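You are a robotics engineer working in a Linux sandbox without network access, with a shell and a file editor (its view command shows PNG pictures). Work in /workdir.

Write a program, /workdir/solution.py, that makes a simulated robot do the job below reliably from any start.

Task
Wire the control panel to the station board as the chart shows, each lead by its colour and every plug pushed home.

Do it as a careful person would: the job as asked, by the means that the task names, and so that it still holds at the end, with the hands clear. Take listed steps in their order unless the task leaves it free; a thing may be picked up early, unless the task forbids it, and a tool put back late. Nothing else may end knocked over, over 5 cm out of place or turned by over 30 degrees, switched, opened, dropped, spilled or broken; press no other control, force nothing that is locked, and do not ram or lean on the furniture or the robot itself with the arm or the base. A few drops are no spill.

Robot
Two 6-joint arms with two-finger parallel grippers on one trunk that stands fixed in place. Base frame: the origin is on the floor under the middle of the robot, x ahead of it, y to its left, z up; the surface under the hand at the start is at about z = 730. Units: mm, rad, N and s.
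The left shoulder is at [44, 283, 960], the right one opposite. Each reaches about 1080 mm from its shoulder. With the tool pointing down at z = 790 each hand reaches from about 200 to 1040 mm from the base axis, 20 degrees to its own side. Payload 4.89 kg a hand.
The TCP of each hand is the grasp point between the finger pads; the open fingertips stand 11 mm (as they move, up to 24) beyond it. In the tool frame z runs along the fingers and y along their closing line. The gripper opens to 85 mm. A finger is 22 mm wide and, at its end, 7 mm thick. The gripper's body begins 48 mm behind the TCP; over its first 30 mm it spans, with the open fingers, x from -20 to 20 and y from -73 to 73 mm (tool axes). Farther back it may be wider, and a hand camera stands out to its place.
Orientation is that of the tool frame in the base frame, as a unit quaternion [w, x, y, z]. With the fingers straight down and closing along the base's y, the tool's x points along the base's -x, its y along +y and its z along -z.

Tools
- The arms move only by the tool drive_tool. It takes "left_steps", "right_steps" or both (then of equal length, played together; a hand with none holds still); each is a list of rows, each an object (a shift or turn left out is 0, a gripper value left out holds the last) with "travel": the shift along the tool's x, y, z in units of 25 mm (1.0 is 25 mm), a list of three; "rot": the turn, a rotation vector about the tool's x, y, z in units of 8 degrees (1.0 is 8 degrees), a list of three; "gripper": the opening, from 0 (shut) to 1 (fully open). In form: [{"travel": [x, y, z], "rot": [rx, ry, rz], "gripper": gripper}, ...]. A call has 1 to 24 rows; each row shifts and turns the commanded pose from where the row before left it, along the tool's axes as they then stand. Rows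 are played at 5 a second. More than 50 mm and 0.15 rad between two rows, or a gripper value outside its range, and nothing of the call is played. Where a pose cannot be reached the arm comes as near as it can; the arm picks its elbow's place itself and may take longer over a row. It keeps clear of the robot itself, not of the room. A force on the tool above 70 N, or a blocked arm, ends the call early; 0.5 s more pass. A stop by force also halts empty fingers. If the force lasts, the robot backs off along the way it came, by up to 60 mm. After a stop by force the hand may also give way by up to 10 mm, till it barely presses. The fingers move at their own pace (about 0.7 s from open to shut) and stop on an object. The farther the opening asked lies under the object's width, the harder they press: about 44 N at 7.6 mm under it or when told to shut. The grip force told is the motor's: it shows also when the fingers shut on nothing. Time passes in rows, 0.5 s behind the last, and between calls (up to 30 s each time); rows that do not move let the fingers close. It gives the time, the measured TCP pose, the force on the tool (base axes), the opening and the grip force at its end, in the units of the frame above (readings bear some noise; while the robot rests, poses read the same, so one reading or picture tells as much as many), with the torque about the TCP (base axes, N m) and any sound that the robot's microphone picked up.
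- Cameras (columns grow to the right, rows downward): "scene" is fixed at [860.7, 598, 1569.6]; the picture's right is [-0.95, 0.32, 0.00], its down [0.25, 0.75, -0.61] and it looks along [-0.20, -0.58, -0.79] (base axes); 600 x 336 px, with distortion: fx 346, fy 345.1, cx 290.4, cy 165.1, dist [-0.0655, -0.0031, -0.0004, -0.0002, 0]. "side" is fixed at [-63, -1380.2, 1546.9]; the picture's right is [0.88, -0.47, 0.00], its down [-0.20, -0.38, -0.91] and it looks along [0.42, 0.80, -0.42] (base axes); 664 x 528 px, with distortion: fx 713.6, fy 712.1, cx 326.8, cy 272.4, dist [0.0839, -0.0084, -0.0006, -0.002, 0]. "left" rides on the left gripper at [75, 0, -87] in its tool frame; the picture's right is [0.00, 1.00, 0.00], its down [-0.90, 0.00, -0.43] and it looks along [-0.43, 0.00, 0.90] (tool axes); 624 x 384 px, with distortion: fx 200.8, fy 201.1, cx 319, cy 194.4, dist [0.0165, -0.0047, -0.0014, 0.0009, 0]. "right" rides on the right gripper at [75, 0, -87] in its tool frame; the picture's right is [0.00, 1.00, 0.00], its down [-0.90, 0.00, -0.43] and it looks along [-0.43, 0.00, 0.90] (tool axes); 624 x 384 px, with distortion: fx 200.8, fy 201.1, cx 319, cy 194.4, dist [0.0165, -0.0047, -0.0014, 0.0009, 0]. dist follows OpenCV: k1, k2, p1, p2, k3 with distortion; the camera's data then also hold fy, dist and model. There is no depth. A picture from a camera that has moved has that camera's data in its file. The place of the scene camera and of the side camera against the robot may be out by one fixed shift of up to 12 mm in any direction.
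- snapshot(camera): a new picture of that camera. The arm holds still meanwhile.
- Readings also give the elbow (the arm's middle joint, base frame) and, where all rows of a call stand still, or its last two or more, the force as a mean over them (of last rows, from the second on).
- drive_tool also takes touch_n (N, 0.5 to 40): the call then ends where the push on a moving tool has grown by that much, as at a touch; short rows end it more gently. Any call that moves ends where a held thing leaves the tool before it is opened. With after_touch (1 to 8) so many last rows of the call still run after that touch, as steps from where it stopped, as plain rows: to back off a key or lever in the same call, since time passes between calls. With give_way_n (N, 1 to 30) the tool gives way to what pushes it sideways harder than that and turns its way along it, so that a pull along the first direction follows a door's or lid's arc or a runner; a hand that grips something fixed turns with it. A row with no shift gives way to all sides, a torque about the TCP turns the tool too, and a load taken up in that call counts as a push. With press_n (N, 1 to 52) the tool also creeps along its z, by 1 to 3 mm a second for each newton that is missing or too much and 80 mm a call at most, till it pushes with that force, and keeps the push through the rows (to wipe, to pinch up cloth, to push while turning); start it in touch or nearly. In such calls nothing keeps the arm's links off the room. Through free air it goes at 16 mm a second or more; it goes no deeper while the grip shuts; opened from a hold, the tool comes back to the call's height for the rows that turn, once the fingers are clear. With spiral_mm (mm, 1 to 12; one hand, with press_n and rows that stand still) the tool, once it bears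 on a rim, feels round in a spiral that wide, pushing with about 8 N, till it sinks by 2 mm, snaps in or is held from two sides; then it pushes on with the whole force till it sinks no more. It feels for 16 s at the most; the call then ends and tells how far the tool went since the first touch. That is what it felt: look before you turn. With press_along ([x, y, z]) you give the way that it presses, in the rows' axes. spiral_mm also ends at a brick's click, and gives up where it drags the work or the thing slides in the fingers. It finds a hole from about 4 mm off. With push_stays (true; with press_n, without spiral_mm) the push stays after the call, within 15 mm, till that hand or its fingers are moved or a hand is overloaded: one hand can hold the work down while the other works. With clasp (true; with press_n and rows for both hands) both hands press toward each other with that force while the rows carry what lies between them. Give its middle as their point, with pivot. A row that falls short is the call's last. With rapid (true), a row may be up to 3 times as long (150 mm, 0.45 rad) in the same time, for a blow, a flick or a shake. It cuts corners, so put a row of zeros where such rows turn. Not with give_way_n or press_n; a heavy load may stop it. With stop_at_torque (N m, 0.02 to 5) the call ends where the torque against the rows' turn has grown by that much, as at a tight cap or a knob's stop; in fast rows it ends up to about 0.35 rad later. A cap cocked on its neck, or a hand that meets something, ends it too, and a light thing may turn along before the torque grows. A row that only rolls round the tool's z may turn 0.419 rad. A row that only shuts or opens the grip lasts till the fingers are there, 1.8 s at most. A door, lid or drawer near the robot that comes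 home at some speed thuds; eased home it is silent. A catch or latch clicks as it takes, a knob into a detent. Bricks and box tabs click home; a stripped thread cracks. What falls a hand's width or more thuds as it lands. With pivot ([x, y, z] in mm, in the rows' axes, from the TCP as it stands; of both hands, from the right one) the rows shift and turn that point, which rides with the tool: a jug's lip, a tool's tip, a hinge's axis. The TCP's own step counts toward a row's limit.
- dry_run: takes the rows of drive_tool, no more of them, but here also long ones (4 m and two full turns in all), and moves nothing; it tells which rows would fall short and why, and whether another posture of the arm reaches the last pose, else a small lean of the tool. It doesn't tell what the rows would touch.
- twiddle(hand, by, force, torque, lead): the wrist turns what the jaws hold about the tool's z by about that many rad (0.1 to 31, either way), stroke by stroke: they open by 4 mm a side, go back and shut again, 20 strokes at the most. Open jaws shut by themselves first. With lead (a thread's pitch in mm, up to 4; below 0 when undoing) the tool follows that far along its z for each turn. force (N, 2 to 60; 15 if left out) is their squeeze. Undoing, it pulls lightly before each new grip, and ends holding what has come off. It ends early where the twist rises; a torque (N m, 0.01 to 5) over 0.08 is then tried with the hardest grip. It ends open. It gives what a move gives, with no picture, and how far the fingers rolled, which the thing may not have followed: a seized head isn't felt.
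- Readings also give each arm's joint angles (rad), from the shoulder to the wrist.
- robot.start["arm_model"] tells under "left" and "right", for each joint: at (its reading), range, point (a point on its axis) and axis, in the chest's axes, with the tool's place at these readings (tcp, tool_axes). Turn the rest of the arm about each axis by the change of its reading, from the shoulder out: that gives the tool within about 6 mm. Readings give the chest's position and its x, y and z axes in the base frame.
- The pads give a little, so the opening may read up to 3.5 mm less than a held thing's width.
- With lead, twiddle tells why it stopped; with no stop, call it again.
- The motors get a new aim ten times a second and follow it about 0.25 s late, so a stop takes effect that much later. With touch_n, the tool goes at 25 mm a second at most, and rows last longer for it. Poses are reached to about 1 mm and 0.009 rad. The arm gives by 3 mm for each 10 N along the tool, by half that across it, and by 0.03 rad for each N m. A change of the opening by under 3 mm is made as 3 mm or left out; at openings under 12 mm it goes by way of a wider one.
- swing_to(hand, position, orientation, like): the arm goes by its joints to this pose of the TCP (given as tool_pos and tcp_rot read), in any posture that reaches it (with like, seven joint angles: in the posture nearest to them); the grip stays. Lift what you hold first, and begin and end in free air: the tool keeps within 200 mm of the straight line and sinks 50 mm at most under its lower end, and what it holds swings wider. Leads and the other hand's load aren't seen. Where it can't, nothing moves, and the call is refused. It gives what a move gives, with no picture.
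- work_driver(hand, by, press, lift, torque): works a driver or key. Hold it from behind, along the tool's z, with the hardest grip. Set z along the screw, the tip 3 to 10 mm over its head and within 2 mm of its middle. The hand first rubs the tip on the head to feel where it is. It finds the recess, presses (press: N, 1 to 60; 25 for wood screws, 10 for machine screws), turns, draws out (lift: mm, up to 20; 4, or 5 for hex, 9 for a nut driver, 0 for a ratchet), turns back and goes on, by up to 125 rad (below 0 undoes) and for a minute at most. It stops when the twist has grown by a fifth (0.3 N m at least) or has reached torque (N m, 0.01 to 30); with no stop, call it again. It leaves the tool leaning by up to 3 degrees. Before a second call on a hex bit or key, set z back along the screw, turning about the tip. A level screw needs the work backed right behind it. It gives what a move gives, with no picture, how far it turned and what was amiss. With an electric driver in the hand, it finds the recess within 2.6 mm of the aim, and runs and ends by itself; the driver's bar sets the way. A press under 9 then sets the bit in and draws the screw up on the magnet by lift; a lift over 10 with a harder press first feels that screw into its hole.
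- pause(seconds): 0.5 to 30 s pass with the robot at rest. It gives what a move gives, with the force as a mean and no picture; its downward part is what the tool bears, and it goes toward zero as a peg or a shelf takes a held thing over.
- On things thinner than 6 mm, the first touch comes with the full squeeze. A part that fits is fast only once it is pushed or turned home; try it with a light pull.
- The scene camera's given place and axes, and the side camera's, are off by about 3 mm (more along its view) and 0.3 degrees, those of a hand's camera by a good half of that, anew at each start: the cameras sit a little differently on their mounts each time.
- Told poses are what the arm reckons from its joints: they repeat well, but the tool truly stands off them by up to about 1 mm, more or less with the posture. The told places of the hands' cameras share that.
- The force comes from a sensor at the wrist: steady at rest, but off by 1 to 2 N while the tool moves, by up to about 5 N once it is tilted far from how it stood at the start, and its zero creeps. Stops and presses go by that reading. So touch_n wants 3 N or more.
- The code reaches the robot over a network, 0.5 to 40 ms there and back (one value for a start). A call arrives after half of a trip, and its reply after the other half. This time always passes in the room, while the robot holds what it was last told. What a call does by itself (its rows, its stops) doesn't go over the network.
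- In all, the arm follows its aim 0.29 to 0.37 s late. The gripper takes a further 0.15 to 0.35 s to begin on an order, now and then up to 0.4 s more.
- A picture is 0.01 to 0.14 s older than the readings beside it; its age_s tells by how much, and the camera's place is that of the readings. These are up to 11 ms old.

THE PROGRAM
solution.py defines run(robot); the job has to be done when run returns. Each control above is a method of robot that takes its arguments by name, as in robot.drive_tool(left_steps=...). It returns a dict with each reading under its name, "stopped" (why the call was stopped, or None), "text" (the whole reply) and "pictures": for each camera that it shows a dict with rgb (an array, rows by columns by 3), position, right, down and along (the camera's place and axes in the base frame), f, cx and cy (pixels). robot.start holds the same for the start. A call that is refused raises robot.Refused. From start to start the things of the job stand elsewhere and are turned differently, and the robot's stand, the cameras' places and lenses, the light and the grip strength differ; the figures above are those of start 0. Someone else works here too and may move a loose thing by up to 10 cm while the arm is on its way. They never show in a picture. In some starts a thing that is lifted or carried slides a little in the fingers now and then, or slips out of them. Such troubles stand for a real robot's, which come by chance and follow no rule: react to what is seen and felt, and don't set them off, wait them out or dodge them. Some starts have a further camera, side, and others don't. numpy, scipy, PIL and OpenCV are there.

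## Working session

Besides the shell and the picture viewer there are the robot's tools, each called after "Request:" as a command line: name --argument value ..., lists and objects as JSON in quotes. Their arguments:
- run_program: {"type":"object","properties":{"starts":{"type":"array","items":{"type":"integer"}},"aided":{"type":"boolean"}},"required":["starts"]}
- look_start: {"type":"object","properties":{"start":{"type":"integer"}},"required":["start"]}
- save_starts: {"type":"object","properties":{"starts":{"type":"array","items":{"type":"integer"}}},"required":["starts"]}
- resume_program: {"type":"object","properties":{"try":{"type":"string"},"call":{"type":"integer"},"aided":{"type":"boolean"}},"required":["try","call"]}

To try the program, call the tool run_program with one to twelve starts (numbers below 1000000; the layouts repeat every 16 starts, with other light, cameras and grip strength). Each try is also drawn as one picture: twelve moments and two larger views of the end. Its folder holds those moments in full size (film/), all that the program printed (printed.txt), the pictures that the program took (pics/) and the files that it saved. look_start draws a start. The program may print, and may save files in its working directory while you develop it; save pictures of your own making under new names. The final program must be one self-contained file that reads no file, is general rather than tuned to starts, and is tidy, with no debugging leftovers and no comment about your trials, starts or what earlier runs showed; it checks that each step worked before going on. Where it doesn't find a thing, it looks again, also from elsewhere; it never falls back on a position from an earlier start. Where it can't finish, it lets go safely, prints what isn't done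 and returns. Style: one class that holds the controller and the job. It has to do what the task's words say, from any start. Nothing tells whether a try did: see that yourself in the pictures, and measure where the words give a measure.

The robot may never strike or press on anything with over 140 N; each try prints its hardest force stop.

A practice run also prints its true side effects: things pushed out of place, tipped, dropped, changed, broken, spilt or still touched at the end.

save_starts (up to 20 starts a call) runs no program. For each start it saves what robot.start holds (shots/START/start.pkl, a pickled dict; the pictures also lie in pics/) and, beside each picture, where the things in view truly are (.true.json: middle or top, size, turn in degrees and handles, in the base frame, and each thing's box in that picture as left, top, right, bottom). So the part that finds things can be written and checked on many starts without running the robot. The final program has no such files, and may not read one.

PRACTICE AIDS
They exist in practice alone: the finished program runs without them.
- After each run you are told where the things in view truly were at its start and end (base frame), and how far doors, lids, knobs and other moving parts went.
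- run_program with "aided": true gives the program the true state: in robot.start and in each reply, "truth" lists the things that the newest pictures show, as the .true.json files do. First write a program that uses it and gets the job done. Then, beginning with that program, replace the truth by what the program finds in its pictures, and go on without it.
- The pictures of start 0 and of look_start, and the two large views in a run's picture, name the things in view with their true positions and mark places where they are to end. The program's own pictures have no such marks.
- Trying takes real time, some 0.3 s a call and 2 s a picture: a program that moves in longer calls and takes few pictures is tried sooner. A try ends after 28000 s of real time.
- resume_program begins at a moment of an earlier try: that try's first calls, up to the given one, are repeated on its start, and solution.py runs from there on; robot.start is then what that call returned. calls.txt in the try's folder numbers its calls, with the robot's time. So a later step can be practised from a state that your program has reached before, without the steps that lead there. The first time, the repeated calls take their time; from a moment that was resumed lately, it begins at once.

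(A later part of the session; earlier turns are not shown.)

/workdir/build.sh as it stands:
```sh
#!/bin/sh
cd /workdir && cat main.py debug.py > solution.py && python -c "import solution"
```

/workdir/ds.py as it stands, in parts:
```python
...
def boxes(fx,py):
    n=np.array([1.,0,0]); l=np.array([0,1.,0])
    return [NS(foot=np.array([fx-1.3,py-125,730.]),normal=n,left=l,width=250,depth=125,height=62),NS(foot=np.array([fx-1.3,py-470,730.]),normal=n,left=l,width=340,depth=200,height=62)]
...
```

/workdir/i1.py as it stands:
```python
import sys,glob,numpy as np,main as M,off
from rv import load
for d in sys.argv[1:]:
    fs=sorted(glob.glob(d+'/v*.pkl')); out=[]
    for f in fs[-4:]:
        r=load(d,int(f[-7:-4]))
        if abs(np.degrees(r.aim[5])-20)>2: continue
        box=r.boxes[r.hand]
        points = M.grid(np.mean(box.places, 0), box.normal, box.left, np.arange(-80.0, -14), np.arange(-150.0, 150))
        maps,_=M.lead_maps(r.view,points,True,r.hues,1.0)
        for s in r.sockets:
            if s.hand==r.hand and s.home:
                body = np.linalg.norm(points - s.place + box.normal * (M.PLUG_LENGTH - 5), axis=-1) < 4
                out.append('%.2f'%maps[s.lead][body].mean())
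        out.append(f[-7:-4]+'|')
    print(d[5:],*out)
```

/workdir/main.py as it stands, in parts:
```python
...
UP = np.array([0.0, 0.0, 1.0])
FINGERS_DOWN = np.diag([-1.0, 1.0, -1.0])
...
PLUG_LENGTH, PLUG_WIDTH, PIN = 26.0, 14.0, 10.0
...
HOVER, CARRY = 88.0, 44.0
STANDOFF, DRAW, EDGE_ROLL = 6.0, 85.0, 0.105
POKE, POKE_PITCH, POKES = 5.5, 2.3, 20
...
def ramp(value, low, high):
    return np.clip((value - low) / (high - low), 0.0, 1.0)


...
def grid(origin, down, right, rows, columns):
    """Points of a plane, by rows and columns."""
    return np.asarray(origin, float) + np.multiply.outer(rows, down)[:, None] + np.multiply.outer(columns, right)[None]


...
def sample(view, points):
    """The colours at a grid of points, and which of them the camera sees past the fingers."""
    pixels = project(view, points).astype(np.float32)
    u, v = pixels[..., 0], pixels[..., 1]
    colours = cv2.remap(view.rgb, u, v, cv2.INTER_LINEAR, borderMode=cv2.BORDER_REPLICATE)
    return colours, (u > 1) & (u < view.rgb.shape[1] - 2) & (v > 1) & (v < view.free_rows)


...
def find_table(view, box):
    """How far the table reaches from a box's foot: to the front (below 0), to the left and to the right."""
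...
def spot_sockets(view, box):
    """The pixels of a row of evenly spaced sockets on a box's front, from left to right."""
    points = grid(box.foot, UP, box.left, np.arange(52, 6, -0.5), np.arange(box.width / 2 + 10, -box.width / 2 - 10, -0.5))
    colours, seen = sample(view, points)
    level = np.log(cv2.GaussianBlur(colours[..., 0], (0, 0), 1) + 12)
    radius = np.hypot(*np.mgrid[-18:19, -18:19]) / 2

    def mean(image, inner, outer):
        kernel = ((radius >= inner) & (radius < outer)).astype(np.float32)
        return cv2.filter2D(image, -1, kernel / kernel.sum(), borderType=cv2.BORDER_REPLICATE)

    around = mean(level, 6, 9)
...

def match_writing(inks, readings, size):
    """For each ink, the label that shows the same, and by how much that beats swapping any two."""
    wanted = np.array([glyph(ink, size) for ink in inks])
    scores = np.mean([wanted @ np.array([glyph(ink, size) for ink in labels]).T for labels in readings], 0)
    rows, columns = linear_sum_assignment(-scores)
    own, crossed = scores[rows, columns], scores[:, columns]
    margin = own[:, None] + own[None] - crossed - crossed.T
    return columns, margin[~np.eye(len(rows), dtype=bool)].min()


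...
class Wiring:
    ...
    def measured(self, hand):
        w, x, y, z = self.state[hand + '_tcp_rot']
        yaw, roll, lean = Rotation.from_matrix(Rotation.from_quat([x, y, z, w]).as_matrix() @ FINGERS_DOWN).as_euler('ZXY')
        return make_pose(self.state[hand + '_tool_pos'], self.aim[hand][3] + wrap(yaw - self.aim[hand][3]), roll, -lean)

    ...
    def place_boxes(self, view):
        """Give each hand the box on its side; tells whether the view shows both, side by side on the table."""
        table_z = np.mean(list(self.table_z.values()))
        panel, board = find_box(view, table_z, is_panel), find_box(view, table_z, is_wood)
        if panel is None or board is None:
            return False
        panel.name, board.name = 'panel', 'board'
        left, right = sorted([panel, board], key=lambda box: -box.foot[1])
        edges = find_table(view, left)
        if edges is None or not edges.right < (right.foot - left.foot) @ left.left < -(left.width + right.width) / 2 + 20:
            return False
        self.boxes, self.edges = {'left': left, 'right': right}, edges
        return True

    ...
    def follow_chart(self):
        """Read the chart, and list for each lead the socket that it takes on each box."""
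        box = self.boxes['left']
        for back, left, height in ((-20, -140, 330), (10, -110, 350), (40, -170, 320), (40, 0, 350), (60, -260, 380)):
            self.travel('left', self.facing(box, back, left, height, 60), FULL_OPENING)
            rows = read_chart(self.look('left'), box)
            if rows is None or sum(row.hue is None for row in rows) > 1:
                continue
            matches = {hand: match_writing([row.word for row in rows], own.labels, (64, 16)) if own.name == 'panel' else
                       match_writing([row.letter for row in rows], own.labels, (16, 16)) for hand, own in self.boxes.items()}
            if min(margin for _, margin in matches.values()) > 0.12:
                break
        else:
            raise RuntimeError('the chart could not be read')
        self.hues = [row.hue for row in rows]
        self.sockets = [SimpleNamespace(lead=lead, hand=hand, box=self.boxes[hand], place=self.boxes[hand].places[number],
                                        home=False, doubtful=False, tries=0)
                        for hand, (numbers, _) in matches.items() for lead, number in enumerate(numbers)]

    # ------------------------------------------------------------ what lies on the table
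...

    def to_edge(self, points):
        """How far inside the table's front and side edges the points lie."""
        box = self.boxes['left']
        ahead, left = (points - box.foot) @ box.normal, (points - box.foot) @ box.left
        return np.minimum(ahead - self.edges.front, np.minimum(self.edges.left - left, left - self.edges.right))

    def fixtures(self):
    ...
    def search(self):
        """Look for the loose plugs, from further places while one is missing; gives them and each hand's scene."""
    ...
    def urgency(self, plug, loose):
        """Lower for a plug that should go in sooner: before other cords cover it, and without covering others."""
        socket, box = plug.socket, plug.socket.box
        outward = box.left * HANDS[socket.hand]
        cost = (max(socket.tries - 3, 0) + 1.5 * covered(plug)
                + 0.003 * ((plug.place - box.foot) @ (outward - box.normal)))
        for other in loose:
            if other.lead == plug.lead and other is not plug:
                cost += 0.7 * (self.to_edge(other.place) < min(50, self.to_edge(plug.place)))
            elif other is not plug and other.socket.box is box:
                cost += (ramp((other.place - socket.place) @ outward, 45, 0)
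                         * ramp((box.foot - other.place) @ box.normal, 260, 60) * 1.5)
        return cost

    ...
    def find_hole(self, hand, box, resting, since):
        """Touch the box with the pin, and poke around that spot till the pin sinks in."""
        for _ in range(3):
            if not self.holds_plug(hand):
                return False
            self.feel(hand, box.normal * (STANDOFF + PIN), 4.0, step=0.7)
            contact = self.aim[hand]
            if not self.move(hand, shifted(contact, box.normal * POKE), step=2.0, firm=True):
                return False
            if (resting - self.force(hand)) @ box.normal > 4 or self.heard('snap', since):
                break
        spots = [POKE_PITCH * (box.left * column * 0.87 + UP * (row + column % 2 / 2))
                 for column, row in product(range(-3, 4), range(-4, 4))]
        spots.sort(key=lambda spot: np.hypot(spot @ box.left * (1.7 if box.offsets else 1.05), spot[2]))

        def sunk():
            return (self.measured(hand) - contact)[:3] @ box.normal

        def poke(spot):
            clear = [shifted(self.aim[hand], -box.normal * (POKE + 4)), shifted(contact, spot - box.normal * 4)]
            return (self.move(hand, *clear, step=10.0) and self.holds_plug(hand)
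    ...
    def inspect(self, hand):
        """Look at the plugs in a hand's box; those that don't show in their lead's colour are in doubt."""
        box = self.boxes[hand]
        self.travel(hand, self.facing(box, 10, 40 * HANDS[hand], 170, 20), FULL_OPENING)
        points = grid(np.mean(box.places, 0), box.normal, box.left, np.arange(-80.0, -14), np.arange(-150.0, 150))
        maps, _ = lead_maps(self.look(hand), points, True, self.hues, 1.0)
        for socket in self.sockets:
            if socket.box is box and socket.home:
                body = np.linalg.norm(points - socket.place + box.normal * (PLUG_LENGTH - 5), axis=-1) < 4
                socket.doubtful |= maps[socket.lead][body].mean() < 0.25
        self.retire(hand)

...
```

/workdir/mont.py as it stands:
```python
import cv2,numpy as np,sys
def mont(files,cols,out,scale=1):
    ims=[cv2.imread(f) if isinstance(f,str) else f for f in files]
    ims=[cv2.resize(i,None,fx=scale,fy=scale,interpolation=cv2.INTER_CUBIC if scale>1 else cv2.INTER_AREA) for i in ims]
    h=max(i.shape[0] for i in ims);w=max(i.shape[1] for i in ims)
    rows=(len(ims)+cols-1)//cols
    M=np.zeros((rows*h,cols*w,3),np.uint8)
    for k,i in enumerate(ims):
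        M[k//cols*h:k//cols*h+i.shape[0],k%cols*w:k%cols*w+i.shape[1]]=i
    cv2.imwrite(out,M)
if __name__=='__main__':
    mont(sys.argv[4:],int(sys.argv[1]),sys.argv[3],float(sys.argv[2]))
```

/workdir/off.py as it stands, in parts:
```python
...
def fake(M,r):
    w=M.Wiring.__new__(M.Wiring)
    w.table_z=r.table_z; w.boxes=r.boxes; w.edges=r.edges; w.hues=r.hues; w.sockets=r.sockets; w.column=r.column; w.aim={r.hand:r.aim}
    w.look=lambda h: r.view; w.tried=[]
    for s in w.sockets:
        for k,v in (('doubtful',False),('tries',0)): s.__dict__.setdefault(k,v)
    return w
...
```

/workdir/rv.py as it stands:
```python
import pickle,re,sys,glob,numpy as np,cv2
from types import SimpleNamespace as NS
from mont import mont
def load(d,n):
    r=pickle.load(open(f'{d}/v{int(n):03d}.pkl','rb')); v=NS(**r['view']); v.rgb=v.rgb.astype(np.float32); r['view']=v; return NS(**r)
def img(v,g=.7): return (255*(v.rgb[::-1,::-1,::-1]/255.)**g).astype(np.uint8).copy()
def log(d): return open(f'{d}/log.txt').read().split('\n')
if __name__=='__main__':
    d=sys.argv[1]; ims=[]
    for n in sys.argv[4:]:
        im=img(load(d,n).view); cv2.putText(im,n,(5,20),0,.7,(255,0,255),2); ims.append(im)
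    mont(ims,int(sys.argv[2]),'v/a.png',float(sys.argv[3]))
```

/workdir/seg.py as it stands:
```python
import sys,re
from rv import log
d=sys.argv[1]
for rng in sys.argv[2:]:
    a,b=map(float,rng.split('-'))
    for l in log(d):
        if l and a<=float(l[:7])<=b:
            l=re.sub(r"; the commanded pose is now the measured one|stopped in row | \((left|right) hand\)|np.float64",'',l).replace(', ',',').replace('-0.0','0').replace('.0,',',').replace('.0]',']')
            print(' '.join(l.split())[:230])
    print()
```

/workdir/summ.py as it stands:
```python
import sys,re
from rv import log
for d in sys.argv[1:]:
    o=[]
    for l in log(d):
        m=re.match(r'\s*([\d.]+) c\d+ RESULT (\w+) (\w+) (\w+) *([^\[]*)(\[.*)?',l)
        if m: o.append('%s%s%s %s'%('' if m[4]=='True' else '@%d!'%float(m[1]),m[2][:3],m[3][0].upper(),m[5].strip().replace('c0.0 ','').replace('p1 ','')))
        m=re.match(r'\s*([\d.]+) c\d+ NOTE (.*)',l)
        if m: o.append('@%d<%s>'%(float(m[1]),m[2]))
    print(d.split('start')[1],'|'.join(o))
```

View /workdir/v/a.png

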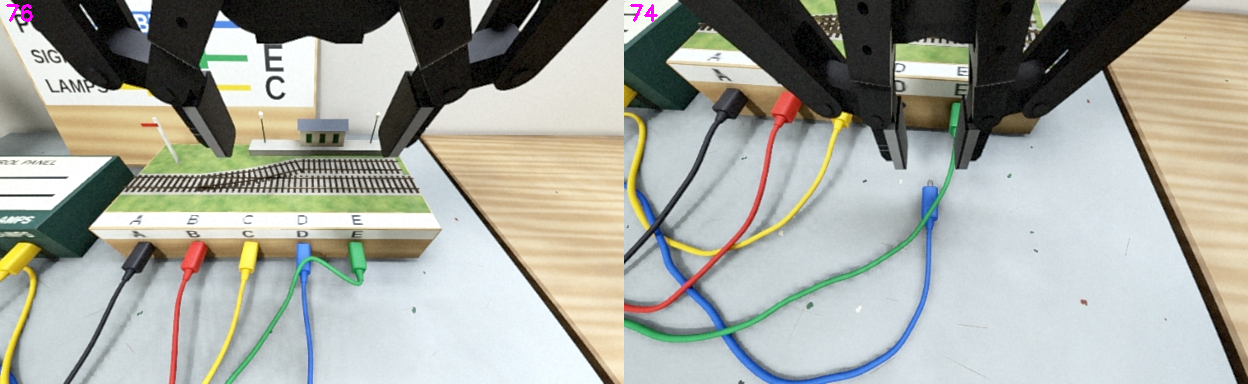

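```bash
cd /workdir && python - <<'EOF'
s=open('main.py').read()
def rep(a,b,n=1):
    global s
    assert s.count(a)==n,(a,s.count(a))
    s=s.replace(a,b)
rep('''    points = grid(box.foot, UP, box.left, np.arange(52, 6, -0.5), np.arange(box.width / 2 + 10, -box.width / 2 - 10, -0.5))
''','''    half = box.width / 2 + 10
    points = grid(box.foot, UP, box.left, np.arange(52, 6, -0.5), np.arange(half, -half, -0.5))
''')
rep('''        w, x, y, z = self.state[hand + '_tcp_rot']
        yaw, roll, lean = Rotation.from_matrix(Rotation.from_quat([x, y, z, w]).as_matrix() @ FINGERS_DOWN).as_euler('ZXY')
''','''        axes = Rotation.from_quat(np.roll(self.state[hand + '_tcp_rot'], -1)).as_matrix()
        yaw, roll, lean = Rotation.from_matrix(axes @ FINGERS_DOWN).as_euler('ZXY')
''')
rep('''        edges = find_table(view, left)
        if edges is None or not edges.right < (right.foot - left.foot) @ left.left < -(left.width + right.width) / 2 + 20:
''','''        edges, apart = find_table(view, left), (left.foot - right.foot) @ left.left
        if edges is None or not (left.width + right.width) / 2 - 20 < apart < -edges.right:
''')
rep('''            matches = {hand: match_writing([row.word for row in rows], own.labels, (64, 16)) if own.name == 'panel' else
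                       match_writing([row.letter for row in rows], own.labels, (16, 16)) for hand, own in self.boxes.items()}
''','''            writing = {'panel': ([row.word for row in rows], (64, 16)),
                       'board': ([row.letter for row in rows], (16, 16))}
            matches = {hand: match_writing(*writing[own.name], own.labels) for hand, own in self.boxes.items()}
''')
rep("def match_writing(inks, readings, size):","def match_writing(inks, size, readings):")
rep('''        self.sockets = [SimpleNamespace(lead=lead, hand=hand, box=self.boxes[hand], place=self.boxes[hand].places[number],
                                        home=False, doubtful=False, tries=0)
                        for hand, (numbers, _) in matches.items() for lead, number in enumerate(numbers)]
''','''        self.sockets = [SimpleNamespace(lead=lead, hand=hand, box=own, place=own.places[number],
                                        home=False, doubtful=False, tries=0)
                        for hand, own in self.boxes.items() for lead, number in enumerate(matches[hand][0])]
''')
rep('''(PLUG_LENGTH - 5), axis=-1) < 4
                socket.doubtful |= maps[socket.lead][body].mean() < 0.25
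''','''(PLUG_LENGTH - 5), axis=-1) < 6
                socket.doubtful |= np.percentile(maps[socket.lead][body], 75) < 0.3
''')
open('main.py','w').write(s)
EOF
awk 'length>120{print FILENAME":"FNR": "$0}' main.py
sed -i "s/axis=-1) < 4/axis=-1) < 6/; s/maps\[s.lead\]\[body\].mean()/np.percentile(maps[s.lead][body],75)/" i1.py; python i1.py runs/015_start5[49] runs/017_start73; ./build.sh; echo "Wiring.trouble='drop'" >> solution.py
```

```text
015_start54 0.92 0.80 0.83 0.72 0.88 048| 0.82 0.73 0.77 0.66 0.85 049|
015_start59 0.94 0.75 0.83 0.72 0.92 079| 0.85 0.76 0.77 0.68 0.86 080|
017_start73 0.92 0.74 0.80 0.72 0.82 075| 0.87 0.80 0.73 0.75 0.85 076|
```

Request:
run_program --starts '[80,81,89,91]'

```text
start 80: the program ran to its end; ended at 1121 s after 624 calls; force stops 0; side effects: none; picture: runs/021_start80/film.png
truly, at the start (base frame, mm): red lead middle [698.0, 92.0, 733.0]; red plug middle [653.0, 388.0, 737.0], turned -60.0 degrees; red plug middle [728.0, -202.0, 737.0], turned -24.0 degrees; black lead middle [518.0, -40.0, 733.0]; black plug middle [500.0, 260.0, 737.0], turned -33.0 degrees; black plug middle [533.0, -341.0, 737.0], turned -124.0 degrees; blue lead middle [702.0, 12.0, 733.0]; blue plug middle [693.0, 310.0, 737.0], turned -85.0 degrees; blue plug middle [713.0, -287.0, 737.0], turned -78.0 degrees; green lead middle [629.0, -73.0, 733.0]; green plug middle [670.0, 224.0, 737.0], turned -33.0 degrees; green plug middle [602.0, -372.0, 737.0], turned -88.0 degrees; yellow lead middle [657.0, 16.0, 733.0]; yellow plug middle [622.0, 311.0, 737.0], turned -27.0 degrees; yellow plug middle [651.0, -285.0, 737.0], turned 169.0 degrees
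truly, at the end (base frame, mm): red lead middle [612.0, 118.0, 741.0]; red plug middle [742.0, 294.0, 760.0], turned -46.0 degrees; red plug middle [742.0, -70.0, 760.0], turned 175.0 degrees; black lead middle [595.0, 112.0, 743.0]; black plug middle [742.0, 247.0, 760.0], turned 0.0 degrees; black plug middle [742.0, -15.0, 760.0], turned 51.0 degrees; blue lead middle [616.0, 1.0, 739.0]; blue plug middle [742.0, 199.0, 760.0], turned 20.0 degrees; blue plug middle [742.0, -180.0, 759.0], turned 110.0 degrees; green lead middle [617.0, -48.0, 742.0]; green plug middle [742.0, 153.0, 760.0], turned -30.0 degrees; green plug middle [742.0, -235.0, 760.0], turned -169.0 degrees; yellow lead middle [613.0, -38.0, 745.0]; yellow plug middle [742.0, 106.0, 760.0], turned 63.0 degrees; yellow plug middle [702.0, -113.0, 738.0], turned 1.0 degrees
Not done: the yellow lead is not home in the board
home 9 tries 30 t 1121.1 sounds []

start 81: the program ran to its end; ended at 793 s after 442 calls; force stops 1, the hardest at 70 N; side effects: none; picture: runs/021_start81/film.png
truly, at the start (base frame, mm): red lead middle [606.0, 94.0, 733.0]; red plug middle [600.0, 395.0, 737.0], turned -60.0 degrees; red plug middle [609.0, -207.0, 737.0], turned -55.0 degrees; black lead middle [566.0, 191.0, 733.0]; black plug middle [551.0, 491.0, 737.0], turned -33.0 degrees; black plug middle [579.0, -110.0, 737.0], turned -125.0 degrees; blue lead middle [703.0, 120.0, 733.0]; blue plug middle [724.0, 410.0, 737.0], turned -57.0 degrees; blue plug middle [730.0, -172.0, 737.0], turned -28.0 degrees; green lead middle [544.0, 18.0, 733.0]; green plug middle [546.0, 319.0, 737.0], turned -36.0 degrees; green plug middle [540.0, -284.0, 737.0], turned -128.0 degrees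; yellow lead middle [741.0, 189.0, 733.0]; yellow plug middle [748.0, 489.0, 737.0], turned -69.0 degrees; yellow plug middle [712.0, -109.0, 737.0], turned -105.0 degrees
truly, at the end (base frame, mm): red lead middle [614.0, 200.0, 741.0]; red plug middle [742.0, 394.0, 760.0], turned 25.0 degrees; red plug middle [742.0, 30.0, 760.0], turned -142.0 degrees; black lead middle [597.0, 205.0, 742.0]; black plug middle [742.0, 347.0, 760.0], turned 89.0 degrees; black plug middle [742.0, 85.0, 760.0], turned -148.0 degrees; blue lead middle [640.0, 89.0, 741.0]; blue plug middle [742.0, 300.0, 760.0], turned 107.0 degrees; blue plug middle [742.0, -80.0, 760.0], turned -155.0 degrees; green lead middle [629.0, 38.0, 743.0]; green plug middle [742.0, 253.0, 760.0], turned -13.0 degrees; green plug middle [742.0, -135.0, 760.0], turned -168.0 degrees; yellow lead middle [662.0, 84.0, 738.0]; yellow plug middle [742.0, 206.0, 759.0], turned -63.0 degrees; yellow plug middle [742.0, -25.0, 760.0], turned -166.0 degrees
home 10 tries 25 t 793.4 sounds []

start 89: the program ran to its end; ended at 398 s after 236 calls; force stops 0; side effects: none; picture: runs/021_start89/film.png
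truly, at the start (base frame, mm): red lead middle [664.0, 89.0, 733.0]; red plug middle [664.0, 390.0, 737.0], turned -61.0 degrees; red plug middle [662.0, -212.0, 737.0], turned -56.0 degrees; black lead middle [554.0, 23.0, 733.0]; black plug middle [550.0, 325.0, 737.0], turned -35.0 degrees; black plug middle [556.0, -278.0, 737.0], turned -127.0 degrees; blue lead middle [735.0, 51.0, 734.0]; blue plug middle [728.0, 350.0, 737.0], turned -160.0 degrees; blue plug middle [750.0, -248.0, 737.0], turned -149.0 degrees; green lead middle [622.0, 178.0, 733.0]; green plug middle [651.0, 478.0, 737.0], turned -42.0 degrees; green plug middle [591.0, -121.0, 737.0], turned -133.0 degrees; yellow lead middle [752.0, 193.0, 733.0]; yellow plug middle [741.0, 493.0, 737.0], turned -177.0 degrees; yellow plug middle [794.0, -103.0, 737.0], turned -155.0 degrees
truly, at the end (base frame, mm): red lead middle [696.0, 177.0, 744.0]; red plug middle [792.0, 394.0, 760.0], turned -38.0 degrees; red plug middle [792.0, 30.0, 760.0], turned -175.0 degrees; black lead middle [645.0, 220.0, 741.0]; black plug middle [792.0, 347.0, 760.0], turned 5.0 degrees; black plug middle [792.0, 85.0, 760.0], turned 146.0 degrees; blue lead middle [680.0, 84.0, 740.0]; blue plug middle [792.0, 300.0, 760.0], turned -23.0 degrees; blue plug middle [792.0, -80.0, 760.0], turned 156.0 degrees; green lead middle [667.0, 60.0, 744.0]; green plug middle [792.0, 253.0, 760.0], turned -34.0 degrees; green plug middle [792.0, -135.0, 760.0], turned 119.0 degrees; yellow lead middle [723.0, 142.0, 740.0]; yellow plug middle [792.0, 206.0, 760.0], turned -4.0 degrees; yellow plug middle [792.0, -25.0, 760.0], turned -164.0 degrees
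home 10 tries 11 t 398.4 sounds []

start 91: the program ran to its end; ended at 891 s after 508 calls; force stops 1, the hardest at 70 N; side effects: none; picture: runs/021_start91/film.png
truly, at the start (base frame, mm): red lead middle [643.0, -14.0, 737.0]; red plug middle [739.0, 268.0, 737.0], turned 159.0 degrees; red plug middle [609.0, -311.0, 737.0], turned -5.0 degrees; black lead middle [562.0, 142.0, 733.0]; black plug middle [609.0, 440.0, 737.0], turned -45.0 degrees; black plug middle [512.0, -155.0, 737.0], turned -136.0 degrees; blue lead middle [706.0, 119.0, 733.0]; blue plug middle [690.0, 420.0, 737.0], turned 152.0 degrees; blue plug middle [729.0, -180.0, 737.0], turned 159.0 degrees; green lead middle [655.0, 166.0, 733.0]; green plug middle [643.0, 466.0, 737.0], turned -42.0 degrees; green plug middle [668.0, -134.0, 737.0], turned -112.0 degrees; yellow lead middle [629.0, 59.0, 733.0]; yellow plug middle [675.0, 356.0, 737.0], turned -106.0 degrees; yellow plug middle [599.0, -241.0, 737.0], turned -5.0 degrees
truly, at the end (base frame, mm): red lead middle [639.0, 129.0, 744.0]; red plug middle [742.0, 344.0, 760.0], turned 90.0 degrees; red plug middle [742.0, -20.0, 760.0], turned 90.0 degrees; black lead middle [595.0, 166.0, 742.0]; black plug middle [742.0, 297.0, 760.0], turned -45.0 degrees; black plug middle [742.0, 35.0, 760.0], turned -179.0 degrees; blue lead middle [602.0, 77.0, 737.0]; blue plug middle [742.0, 250.0, 760.0], turned -46.0 degrees; blue plug middle [696.0, -107.0, 737.0], turned -6.0 degrees; green lead middle [656.0, 18.0, 742.0]; green plug middle [742.0, 203.0, 760.0], turned -79.0 degrees; green plug middle [741.0, -185.0, 759.0], turned -110.0 degrees; yellow lead middle [593.0, 41.0, 741.0];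 yellow plug middle [742.0, 156.0, 760.0], turned 34.0 degrees; yellow plug middle [742.0, -75.0, 760.0], turned 160.0 degrees
Not done: the blue lead is not home in the board
home 9 tries 24 t 890.9 sounds []
```

```bash
cd /workdir && python summ.py runs/021_*; grep -H -B1 "passed its limit" runs/021_*/log.txt | grep -v NOTE| cut -c1-230
```

```text
80 @64!redB c5.0 slide(-38,10)|@85!redB c3.1 draw(w24.5)|@108!redB c3.1 slide(-34,19)|@137!redB c0.5 DROP p0X|@155<press red board False >|yelP f11|@215!greP DROP p0X|@233<press green panel False >|@248!greP c5.2 slide(-40,0)|greP c0.5 f9|bluP c0.4 f11|blaP f12|redP f10|@412<search 6 4/5>|bluB c0.4 f16|@468!blaB DROP p0X|@488<press black board False >|@508!blaB c0.5 DROP p0X|@528<press black board False >|@542!blaB c0.5 slide(-38,10)|blaB c0.5 f16|@594!yelB c2.9 slide(17,17)|@623!yelB DROP p0X|@654<press yellow board False  f7X>|@659<search 3 3/3>|@663!yelB noplan|@697!yelB draw(w3.1)|@723<search 6 2/3>|@745!yelB nogrip draw(w3.1)|@771<search 6 2/3>|@791!greB DROP p0X|@808<press green board False >|@826<search 6 2/3>|greB f20|@872<search 6 1/2>|@896!yelB c0.5 DROP p0X|@915<press yellow board False >|@931<search 6 1/2>|@942!yelB c2.5 takeX(w17)|@964<search 6 1/2>|@978!yelB c1.9 slide(-34,19)|@997<search 6 1/2>|@1008!yelB c0.5 takeX(w16)|@1030<search 6 1/2>|@1044!yelB c0.5 slide(-17,17)|@1064<search 6 1/2>|@1080!redB blind draw(w3.1)|redB c0.5 f13
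81 @62!yelB c1.6 slide(-24,6)|yelB f9|@123!yelP DROP p0X|@141<press yellow panel False >|@156<FORCESTOP>|@156!yelP nogrip slide(-51,-30)|@179!yelP c2.0 DROP p0X|@197<press yellow panel False >|@213!yelP nogrip slide(-60,0)|@232!bluB nogrip slide(-40,0)|blaB f15|bluB f11|@324!bluP c0.5 DROP p0X|@341<press blue panel False >|@356!bluP c4.6 slide(-42,-42)|@374!bluP nogrip slide(-29,51)|@396!bluP nogrip draw(w2.4)|redB p2 f9|greB f14|greP f12|@521!bluP c1.2 slide(0,-25)|yelP c0.5 p2 f15|@578!redP nogrip draw(w2.0)|redP f12|bluP f11|@698!blaP p4 f31X|@715<press black panel False >|@722!blaP noplan|@751!blaP draw(w3.2)|blaP f19
89 @61!yelB nogrip slide(-57,15)|yelB c0.5 f8|bluP f14|redP c0.4 f11|redB f14|bluB f10|yelP f9|blaP f9|greB f15|greP f14|blaB f15
91 yelP c0.5 f14|@98!redP nogrip slide(-51,29)|redP c0.5 f16|redB c0.5 f17|bluP f13|blaB f19|yelB f13|@290<FORCESTOP>|@290!greP c3.2 slide(0,-40)|@306!greP c5.6 takeX(w0)|@326!greP c4.2 slide(6,-24)|greP f12|@387!blaP DROP p0X|@405<press black panel False >|@420!bluB nogrip slide(-40,0)|@428<search 3 3/3>|@460!blaP c1.1 p3 f39X|@483<press black panel True  f17>|greB c0.5 f18|@531!bluB c0.4 SLIP takeX(w0)|@556!bluB c2.0 DROP p0X|@573<press blue board False >|@582<search 4 1/1>|@597!bluB c1.0 takeX(w14)|@611<search 4 1/1>|@662!bluB c0.5 p9 f40X|@682<press blue board False  SLIP f3X>|@697<search 6 0/1>|@707!bluB blind draw(w23.6)|@731<search 6 0/1>|@749!bluB blind draw(w1.9)|@783!bluB c0.5 SLIP DROP p0X|@806<press blue board False >|@828!bluB c6.2 draw(w3.0)|@839<search 3 1/1>|@864!bluB c0.5 DROP p0X|@890<press blue board False >
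runs/021_start81/log.txt: 156.4 c85    l 22 ['press_n'] [695.8, 352.2, 768.6] [-0.0, 6.0, 1.0] F [0.2, 0.0, 0.6] w 0.0 ['stopped in row 18 (left hand): the force on the tool passed its limit at 70 N (the readings are from after th
--
runs/021_start91/log.txt: 290.9 c159    l 15 ['press_n'] [643.1, 427.1, 768.4] [-0.0, 7.0, 0.0] F [-0.7, -0.3, -0.8] w 0.0 ['stopped in row 15 (left hand): the force on the tool passed its limit at 70 N (the readings are from afte
```

```bash
cd /workdir && python seg.py runs/021_start81 664-699 | cut -c1-130;  python seg.py runs/021_start91 436-460 | cut -c1-130
```

```text
665.1 c362 l 1 [] [553.5,515.8,756.5] [110,0,0] F [-0.1,0.1,0.5] w 14.0
667.8 c363 l 10 ['touch_n'] [553.5,515.9,800.4] [110,0,0] F [-0.3,-0.1,-0.1] w 14.0
672.6 c364 l 21 [] [722,345.8,780.2] [0,0,0] F [-10.4,1.1,3.1] w 14.0
673.8 c365 l 24 ['touch_n'] [722.7,345.9,779.5] [0,0,0] F [-1.3,0,-0.2] w 14.0 ["4: the force on the tool changed by as much as wa
675.3 c366 l 4 [] [723.4,346.3,778.5] [0,0,-1] F [-15,-1.3,0.7] w 14.0
676.5 c367 l 3 [] [719,346,777.5] [0,0,0] F [0.2,0.1,-0.2] w 14.0
678.1 c368 l 5 [] [723.6,346.2,776.8] [0,0,0] F [-12.8,1.1,2.1] w 14.0
679.4 c369 l 3 [] [718,346.3,781.8] [0,0,0] F [-0.3,0.2,0.3] w 14.0
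681.0 c370 l 5 [] [724,346.1,781.9] [0,0,0] F [-13,0.8,1.9] w 14.0
682.2 c371 l 3 [] [718.5,344.1,778.5] [0,0,0] F [0.2,0.4,-0.1] w 14.0
683.9 c372 l 5 [] [724.6,344.4,777.8] [-1,0,0] F [-12.7,0.9,2.2] w 14.0
683.9 c372 HOLE True pokes 4
685.1 c373 l 3 [] [725.6,344.7,776.1] [-1,0,-1] F [-14.6,1.2,0.6] w 14.0
686.3 c374 l 3 [] [727.2,344.8,774.8] [-1,0,-1] F [-17.3,-1,-0.8] w 14.0
687.5 c375 l 3 [] [729.7,344.8,772.4] [-1,0,-1] F [-18.4,-1.3,-2.2] w 14.0
689.0 c376 l 4 [] [732.1,344.6,770.3] [-1,0,-1] F [-17.7,-1.8,-1.8] w 14.0
690.4 c377 l 4 [] [734.6,344.8,768.5] [-1,0,-1] F [-18.2,-1.1,-0.8] w 14.0
691.8 c378 l 4 [] [735.8,344.7,767.8] [-1,0,-1] F [-20.9,-0.9,2.3] w 14.0
693.1 c379 l 3 [] [737.4,344.9,766.2] [0,0,-1] F [-25.4,-1.3,2.2] w 14.0
694.3 c380 l 3 [] [739.4,344.6,764.8] [0,0,-1] F [-26.9,-0.8,2.3] w 14.0
695.5 c381 l 3 [] [740.9,344.5,764] [0,0,-1] F [-31,-0.3,4.9] w 14.0
696.6 c382 l 2 [] [740.7,344.7,766] [-1,0,0] F [-2.2,-0.1,3.9] w 14.0
696.6 c382 PUSH False
698.3 c383 l 1 [] [740.8,344.6,766.4] [-1,0,0] F [-0.7,0.1,0.4] w 25.6
698.3 c383 RESULT black panel False c0.0 p4 f31X

436.1 c239 l 14 ['touch_n'] [721.5,307,757.9] [11,6,0] F [-0.2,-1.1,0] w 20.9
437.3 c240 l 1 [] [721.5,307,757.9] [11,6,0] F [-0.3,-1,-0.4] w 14.1
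440.0 c241 l 10 ['touch_n'] [721.3,306.9,801.5] [11,6,0] F [-1.1,0,-0.7] w 14.1
442.1 c242 l 7 [] [722.8,296.5,780] [0,0,0] F [-0.5,-0.5,-0.5] w 14.1
445.5 c243 l 24 ['touch_n'] [730.7,296.4,780.8] [0,0,0] F [-1.3,-0.7,-0.5] w 14.1 ["14: the force on the tool changed by as much a
447.0 c244 l 4 [] [731,296.3,781.1] [0,0,-1] F [-17.9,1.2,5.8] w 14.1
448.3 c245 l 3 [] [726.7,296.5,777.8] [0,0,0] F [-1.6,0,-1] w 14.1
450.0 c246 l 5 [] [730.1,296.6,778.1] [0,0,-1] F [-21.7,1,4] w 14.1
451.3 c247 l 3 [] [726,296.3,782.6] [0,0,0] F [-0.3,-0.9,-1.6] w 14.1
452.9 c248 l 5 [] [732.4,296.5,782.8] [0,0,-1] F [-14.4,-0.6,2.3] w 14.1
452.9 c248 HOLE True pokes 3
454.2 c249 l 3 [] [732.6,296.4,782.9] [0,0,-1] F [-19.1,-1.6,1.9] w 14.1
455.5 c250 l 3 [] [732.8,296.4,783] [0,0,-1] F [-26.4,-0.9,4.2] w 14.1
456.8 c251 l 3 [] [733.2,296.4,783.1] [0,0,-2] F [-33,-0.6,5.8] w 14.1
458.1 c252 l 3 [] [733.4,296.4,783.2] [0,0,-2] F [-39.4,-0.3,7] w 14.1
459.2 c253 l 2 [] [732.6,296.5,782.7] [0,0,0] F [-3.1,-0.3,-2.7] w 14.1
459.2 c253 PUSH False
```

```bash
cd /workdir && python seg.py runs/021_start81 645-664 | grep -v "^[0-9.]* c[0-9]* [lr] " | cut -c1-200
```

```text
649.5 c352 PUSH True
650.7 c353 RESULT blue panel True c0.0 p1 f11 [-0.3,0.7,-0.9]
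653.6 c356 look 72 left
653.6 c357 look 73 right
653.6 c357 LOOSE 1/1 blaL(553,520,109,0.15)
653.6 c357 WIRE black panel
658.4 c359 look 74 left
658.4 c359 GRIP [551.8,519.7,736.7] 109.8 0.21 (0,[553.1,516,756.2],[109.8,0,0],30,[-4,0,19.5])
```

```bash
cd /workdir && python - <<'EOF'
from rv import *
import main as M
d='runs/021_start81'
ims=[]
for n,c in ((72,(553,520,737)),(74,(552,520,737))):
    r=load(d,n); v=r.view
    pts=M.grid(c,[1,0,0],[0,1,0],np.arange(75,-75,-.4),np.arange(100,-100,-.4))
    col,seen=M.sample(v,pts); ims.append((255*(col[...,::-1]/255)**.7).astype(np.uint8))
cv2.imwrite('v/a.png',np.hstack(ims))
EOF
```

```text
(no output)
```

View /workdir/v/a.png

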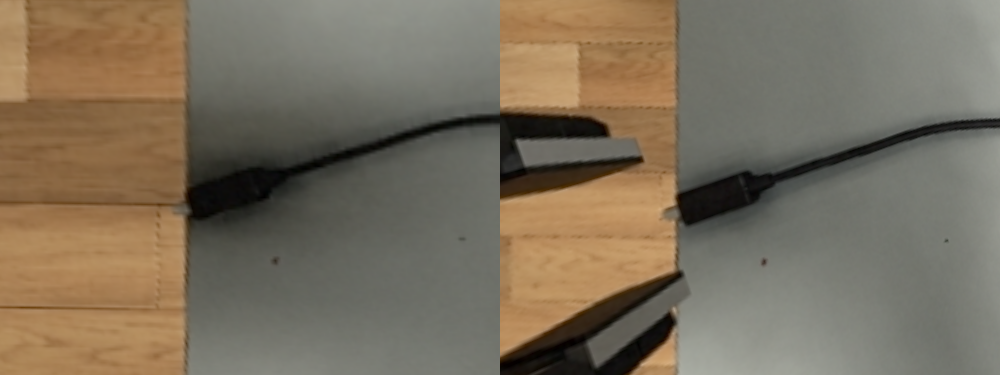

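```bash
cd /workdir && cat > edge.py <<'EOF'
import sys,re,glob,numpy as np
from rv import log,load
import main as M, off
for d in sys.argv[1:]:
    L=log(d); first={}; out=[]; cur=None; w=None
    fs=sorted(glob.glob(d+'/v*.pkl')); w=off.fake(M,load(d,int(fs[-1][-7:-4])))
    for l in L:
        if 'LOOSE' in l:
            for m in re.finditer(r'(\w{3}[LR])\((-?\d+),(-?\d+)',l): first.setdefault(m[1],np.array([int(m[2]),int(m[3]),737.]))
        m=re.search(r'WIRE (\w+) (\w+)',l)
        if m: cur=m[1][:3]+('L' if m[2]=='panel' else 'R')
        m=re.search(r'GRIP \[([-\d.]+), ([-\d.]+)',l)
        if m and cur in first:
            p=np.array([float(m[1]),float(m[2]),737]); e0,e1=w.to_edge(first[cur]),w.to_edge(p)
            if e1<60 or e0-e1>20: out.append('%s %d>%d'%(cur,e0,e1))
    print(d[5:],*out,sep=' | ')
EOF
python edge.py runs/011_* runs/012_* runs/015_* runs/021_*
```

```text
011_start32 | bluL 140>120 | yelL 139>115 | blaL 37>31 | redL 62>34 | blaR 59>58 | greR 50>56
011_start33 | yelL 57>48 | greR 44>49 | blaL 55>16
011_start34 | bluR 148>124 | blaL 54>55 | yelL 104>78 | redL 77>55
011_start35 | greL 62>58 | redL 78>54 | redL 78>48 | blaR 29>29 | blaL 40>41
012_start36 | redR 48>46 | blaL 39>39
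012_start37 | yelR 52>29 | yelR 52>29 | redL 85>60 | blaL 30>34 | blaL 30>35 | blaR 37>39
012_start38 | bluL 121>95 | greL 35>33 | blaL 41>40 | blaR 60>40
012_start39 | bluR 162>131 | yelR 102>38 | redL 77>44 | redL 77>44 | blaR 24>21 | blaL 33>34
012_start40 | yelL 114>93 | blaL 58>56
012_start41 | yelL 55>56 | blaL 29>27 | blaL 29>27 | blaR 36>40
012_start42 | yelR 51>21 | blaL 24>24 | blaR 38>36
012_start43 | blaR 43>39 | greL 31>28 | redR 62>59 | redL 226>203 | bluR 193>160 | blaL 56>51 | bluR 193>160
012_start44 | yelR 161>128 | greL 40>35 | blaL 50>50 | blaL 50>48
012_start45 | blaR 58>51 | bluR 138>110 | greR 61>55 | greR 61>55 | yelR 84>49 | redL 34>15
012_start46 | blaR 37>32 | greR 48>48
012_start47 | yelR 117>83 | redL 96>39 | blaR 4>2 | blaL 28>32 | blaR 4>54
015_start48 | blaL 37>31 | redL 63>58 | greR 45>54
015_start49 | yelL 59>42 | bluL 137>114 | blaL 57>22
015_start54 | bluL 116>88 | greL 28>27 | blaL 37>33 | blaR 50>38
015_start55 | bluR 157>126 | yelR 99>34 | redL 75>50 | blaR 20>22 | blaL 24>30
015_start57 | yelL 60>35 | yelR 226>187 | blaL 39>39 | blaR 42>50 | yelR 226>187 | yelR 226>182
015_start59 | blaR 38>35 | redR 64>32 | greL 27>25 | bluR 194>160 | bluR 194>157 | blaL 52>39
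021_start80 | blaL 31>26 | redL 63>28 | blaR 57>55 | yelR 131>38 | yelR 131>51 | redR 215>186
021_start81 | yelL 54>38 | bluL 133>111 | greR 46>50 | blaL 52>21
021_start89 | yelL 59>45 | blaL 34>36 | blaR 43>51
021_start91 | redL 222>192 | blaR 40>38 | greL 27>27 | greL 27>37 | greL 27>35 | greL 27>46 | blaL 52>36 | bluR 203>174 | bluR 203>151 | bluR 203>156 | bluR 203>166
```

```bash
cd /workdir && python seg.py runs/021_start91 611-663 | cut -c1-110 | awk 'NR<14 || NR>26'; python seg.py runs/021_start80 400-413 | grep -v "^[0-9.]* c[0-9]* [lr] " | cut -c1-200
```

```text
611.0 c351 r 5 [] [644,-219.1,959.6] [0,0,0] F [-0.2,0,0.4] w 85.1
611.0 c351 LOOSE 1/1 bluR(642,-175,-29,0.36)
611.0 c351 NOTE search 4 1/1
611.0 c351 WIRE blue board
612.9 c352 r 6 [] [650.8,-180.9,817.5] [-30,0,0] F [-0.2,-0.3,-0.3] w 29.6
612.9 c353 look 70 right
612.9 c353 GRIP [642.2,-176.4,736.4] -29.3 0.41 (0.5,[638.7,-174.4,758.9],[-29.3,0,0],30,[-4,0,22.5])
614.5 c354 r 2 [] [638.6,-174.9,817.5] [-29,0,0] F [0.3,-0.2,-0.4] w 29.6
617.8 c355 r 13 ['touch_n'] [639.3,-174.8,759] [-29,0,0] F [0.1,-0.5,0.2] w 29.6
619.3 c356 r 1 [] [639.2,-174.8,759.1] [-29,0,0] F [-0.1,-0.5,-0.2] w 14.1
622.0 c357 r 10 ['touch_n'] [639.2,-175.1,802.3] [-29,0,0] F [1.3,0.4,-1.6] w 14.1
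624.7 c358 r 10 [] [724.8,-130.3,784.1] [1,0,0] F [-2.1,-1.9,3.6] w 14.1
626.5 c359 r 24 ['touch_n'] [726.6,-130.1,783.9] [0,0,0] F [-2.2,-0.9,3.1] w 14.1 ["7: the force on the tool c
647.1 c373 r 3 [] [722.3,-130.1,778.9] [0,0,0] F [-0.2,-0.6,0.4] w 14.1
648.8 c374 r 5 [] [724.2,-129.8,778.1] [0,0,-1] F [-22.9,-2.3,5.3] w 14.1
650.1 c375 r 3 [] [722.3,-129.9,780] [0,0,0] F [-0.5,-0.4,-0.4] w 14.1
651.8 c376 r 5 [] [728.2,-129.8,780.8] [0,0,0] F [-11.5,-1.5,1.6] w 14.1
651.8 c376 HOLE True pokes 9
653.0 c377 r 3 [] [729.1,-129.7,781.1] [1,0,-1] F [-17.8,-4,3.4] w 14.1
654.3 c378 r 3 [] [729.6,-129.8,781.1] [0,0,-1] F [-23.8,-4.2,4.1] w 14.1
655.6 c379 r 3 [] [731.6,-129.6,780.5] [0,0,-1] F [-26.4,-5.6,4.5] w 14.1
656.9 c380 r 3 [] [732.1,-129.6,780.4] [1,0,-1] F [-31.2,-5.2,6.9] w 14.1
658.2 c381 r 3 [] [732.8,-130,780] [1,0,-2] F [-36.8,-5.9,7.8] w 14.1
659.5 c382 r 3 [] [734.3,-129.8,779.3] [0,0,-2] F [-40.7,-7.2,8.1] w 14.1
660.5 c383 r 2 [] [732.8,-129.8,778.5] [0,0,0] F [-3.6,-2.8,-0.1] w 14.1
660.5 c383 PUSH False
662.0 c384 r 1 [] [732.5,-129.9,778.6] [0,0,0] F [0.2,-0.3,0.4] w 25.8
662.0 c384 RESULT blue board False c0.5 p9 f40X

401.8 c212 look 45 right
406.3 c215 look 46 left
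410.3 c218 look 47 right
412.6 c219 LOOSE 4/5 blaR(529,-264,-95,0.01) bluR(703,-306,-83,0.02) greR(600,-385,-91,0.00) yelR(628,-378,-113,0.02)
412.6 c219 NOTE search 6 4/5
412.6 c219 WIRE blue board
```

```bash
cd /workdir && python - <<'EOF'
s=open('main.py').read()
def rep(a,b,n=1):
    global s
    assert s.count(a)==n,(a,s.count(a))
    s=s.replace(a,b)
rep('''    def to_edge(self, points):
        """How far inside the table's front and side edges the points lie."""
        box = self.boxes['left']
        ahead, left = (points - box.foot) @ box.normal, (points - box.foot) @ box.left
        return np.minimum(ahead - self.edges.front, np.minimum(self.edges.left - left, left - self.edges.right))
''','''    def to_side(self, points):
        """How far inside the table's side edges the points lie."""
        left = (points - self.boxes['left'].foot) @ self.boxes['left'].left
        return np.minimum(self.edges.left - left, left - self.edges.right)

    def to_edge(self, points):
        """How far inside the table's front and side edges the points lie."""
        ahead = (points - self.boxes['left'].foot) @ self.boxes['left'].normal
        return np.minimum(ahead - self.edges.front, self.to_side(points))
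''')
rep('''        """Lower for a plug that should go in sooner: before other cords cover it, and without covering others."""
''','''        """Lower for a plug that should go in sooner.

        It should not lie under a cord, nor should its cord cover other plugs or push its far end off the table.
        """
''')
rep('''                cost += 0.7 * (self.to_edge(other.place) < min(50, self.to_edge(plug.place)))
''','''                cost += 1.5 * ramp(self.to_side(other.place), 150, 90)
''')
rep("STANDOFF, DRAW, EDGE_ROLL = 6.0, 85.0, 0.105","STANDOFF, DRAW, EDGE_ROLL = 13.0, 85.0, 0.105")
rep('''        """Touch the box with the pin, and poke around that spot till the pin sinks in."""
        for _ in range(3):
''','''        """Touch the box with the pin, and poke around that spot till the pin sinks in.

        A touch that comes much too soon tells that the plug is badly held.
        """
        start = self.aim[hand]
        for _ in range(3):
''')
rep('''                break
        spots = [POKE_PITCH''','''                break
        if (contact - start)[:3] @ box.normal < STANDOFF - 8:
            return False
        spots = [POKE_PITCH''')
open('main.py','w').write(s)
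EOF
./build.sh
```

```text
(no output)
```

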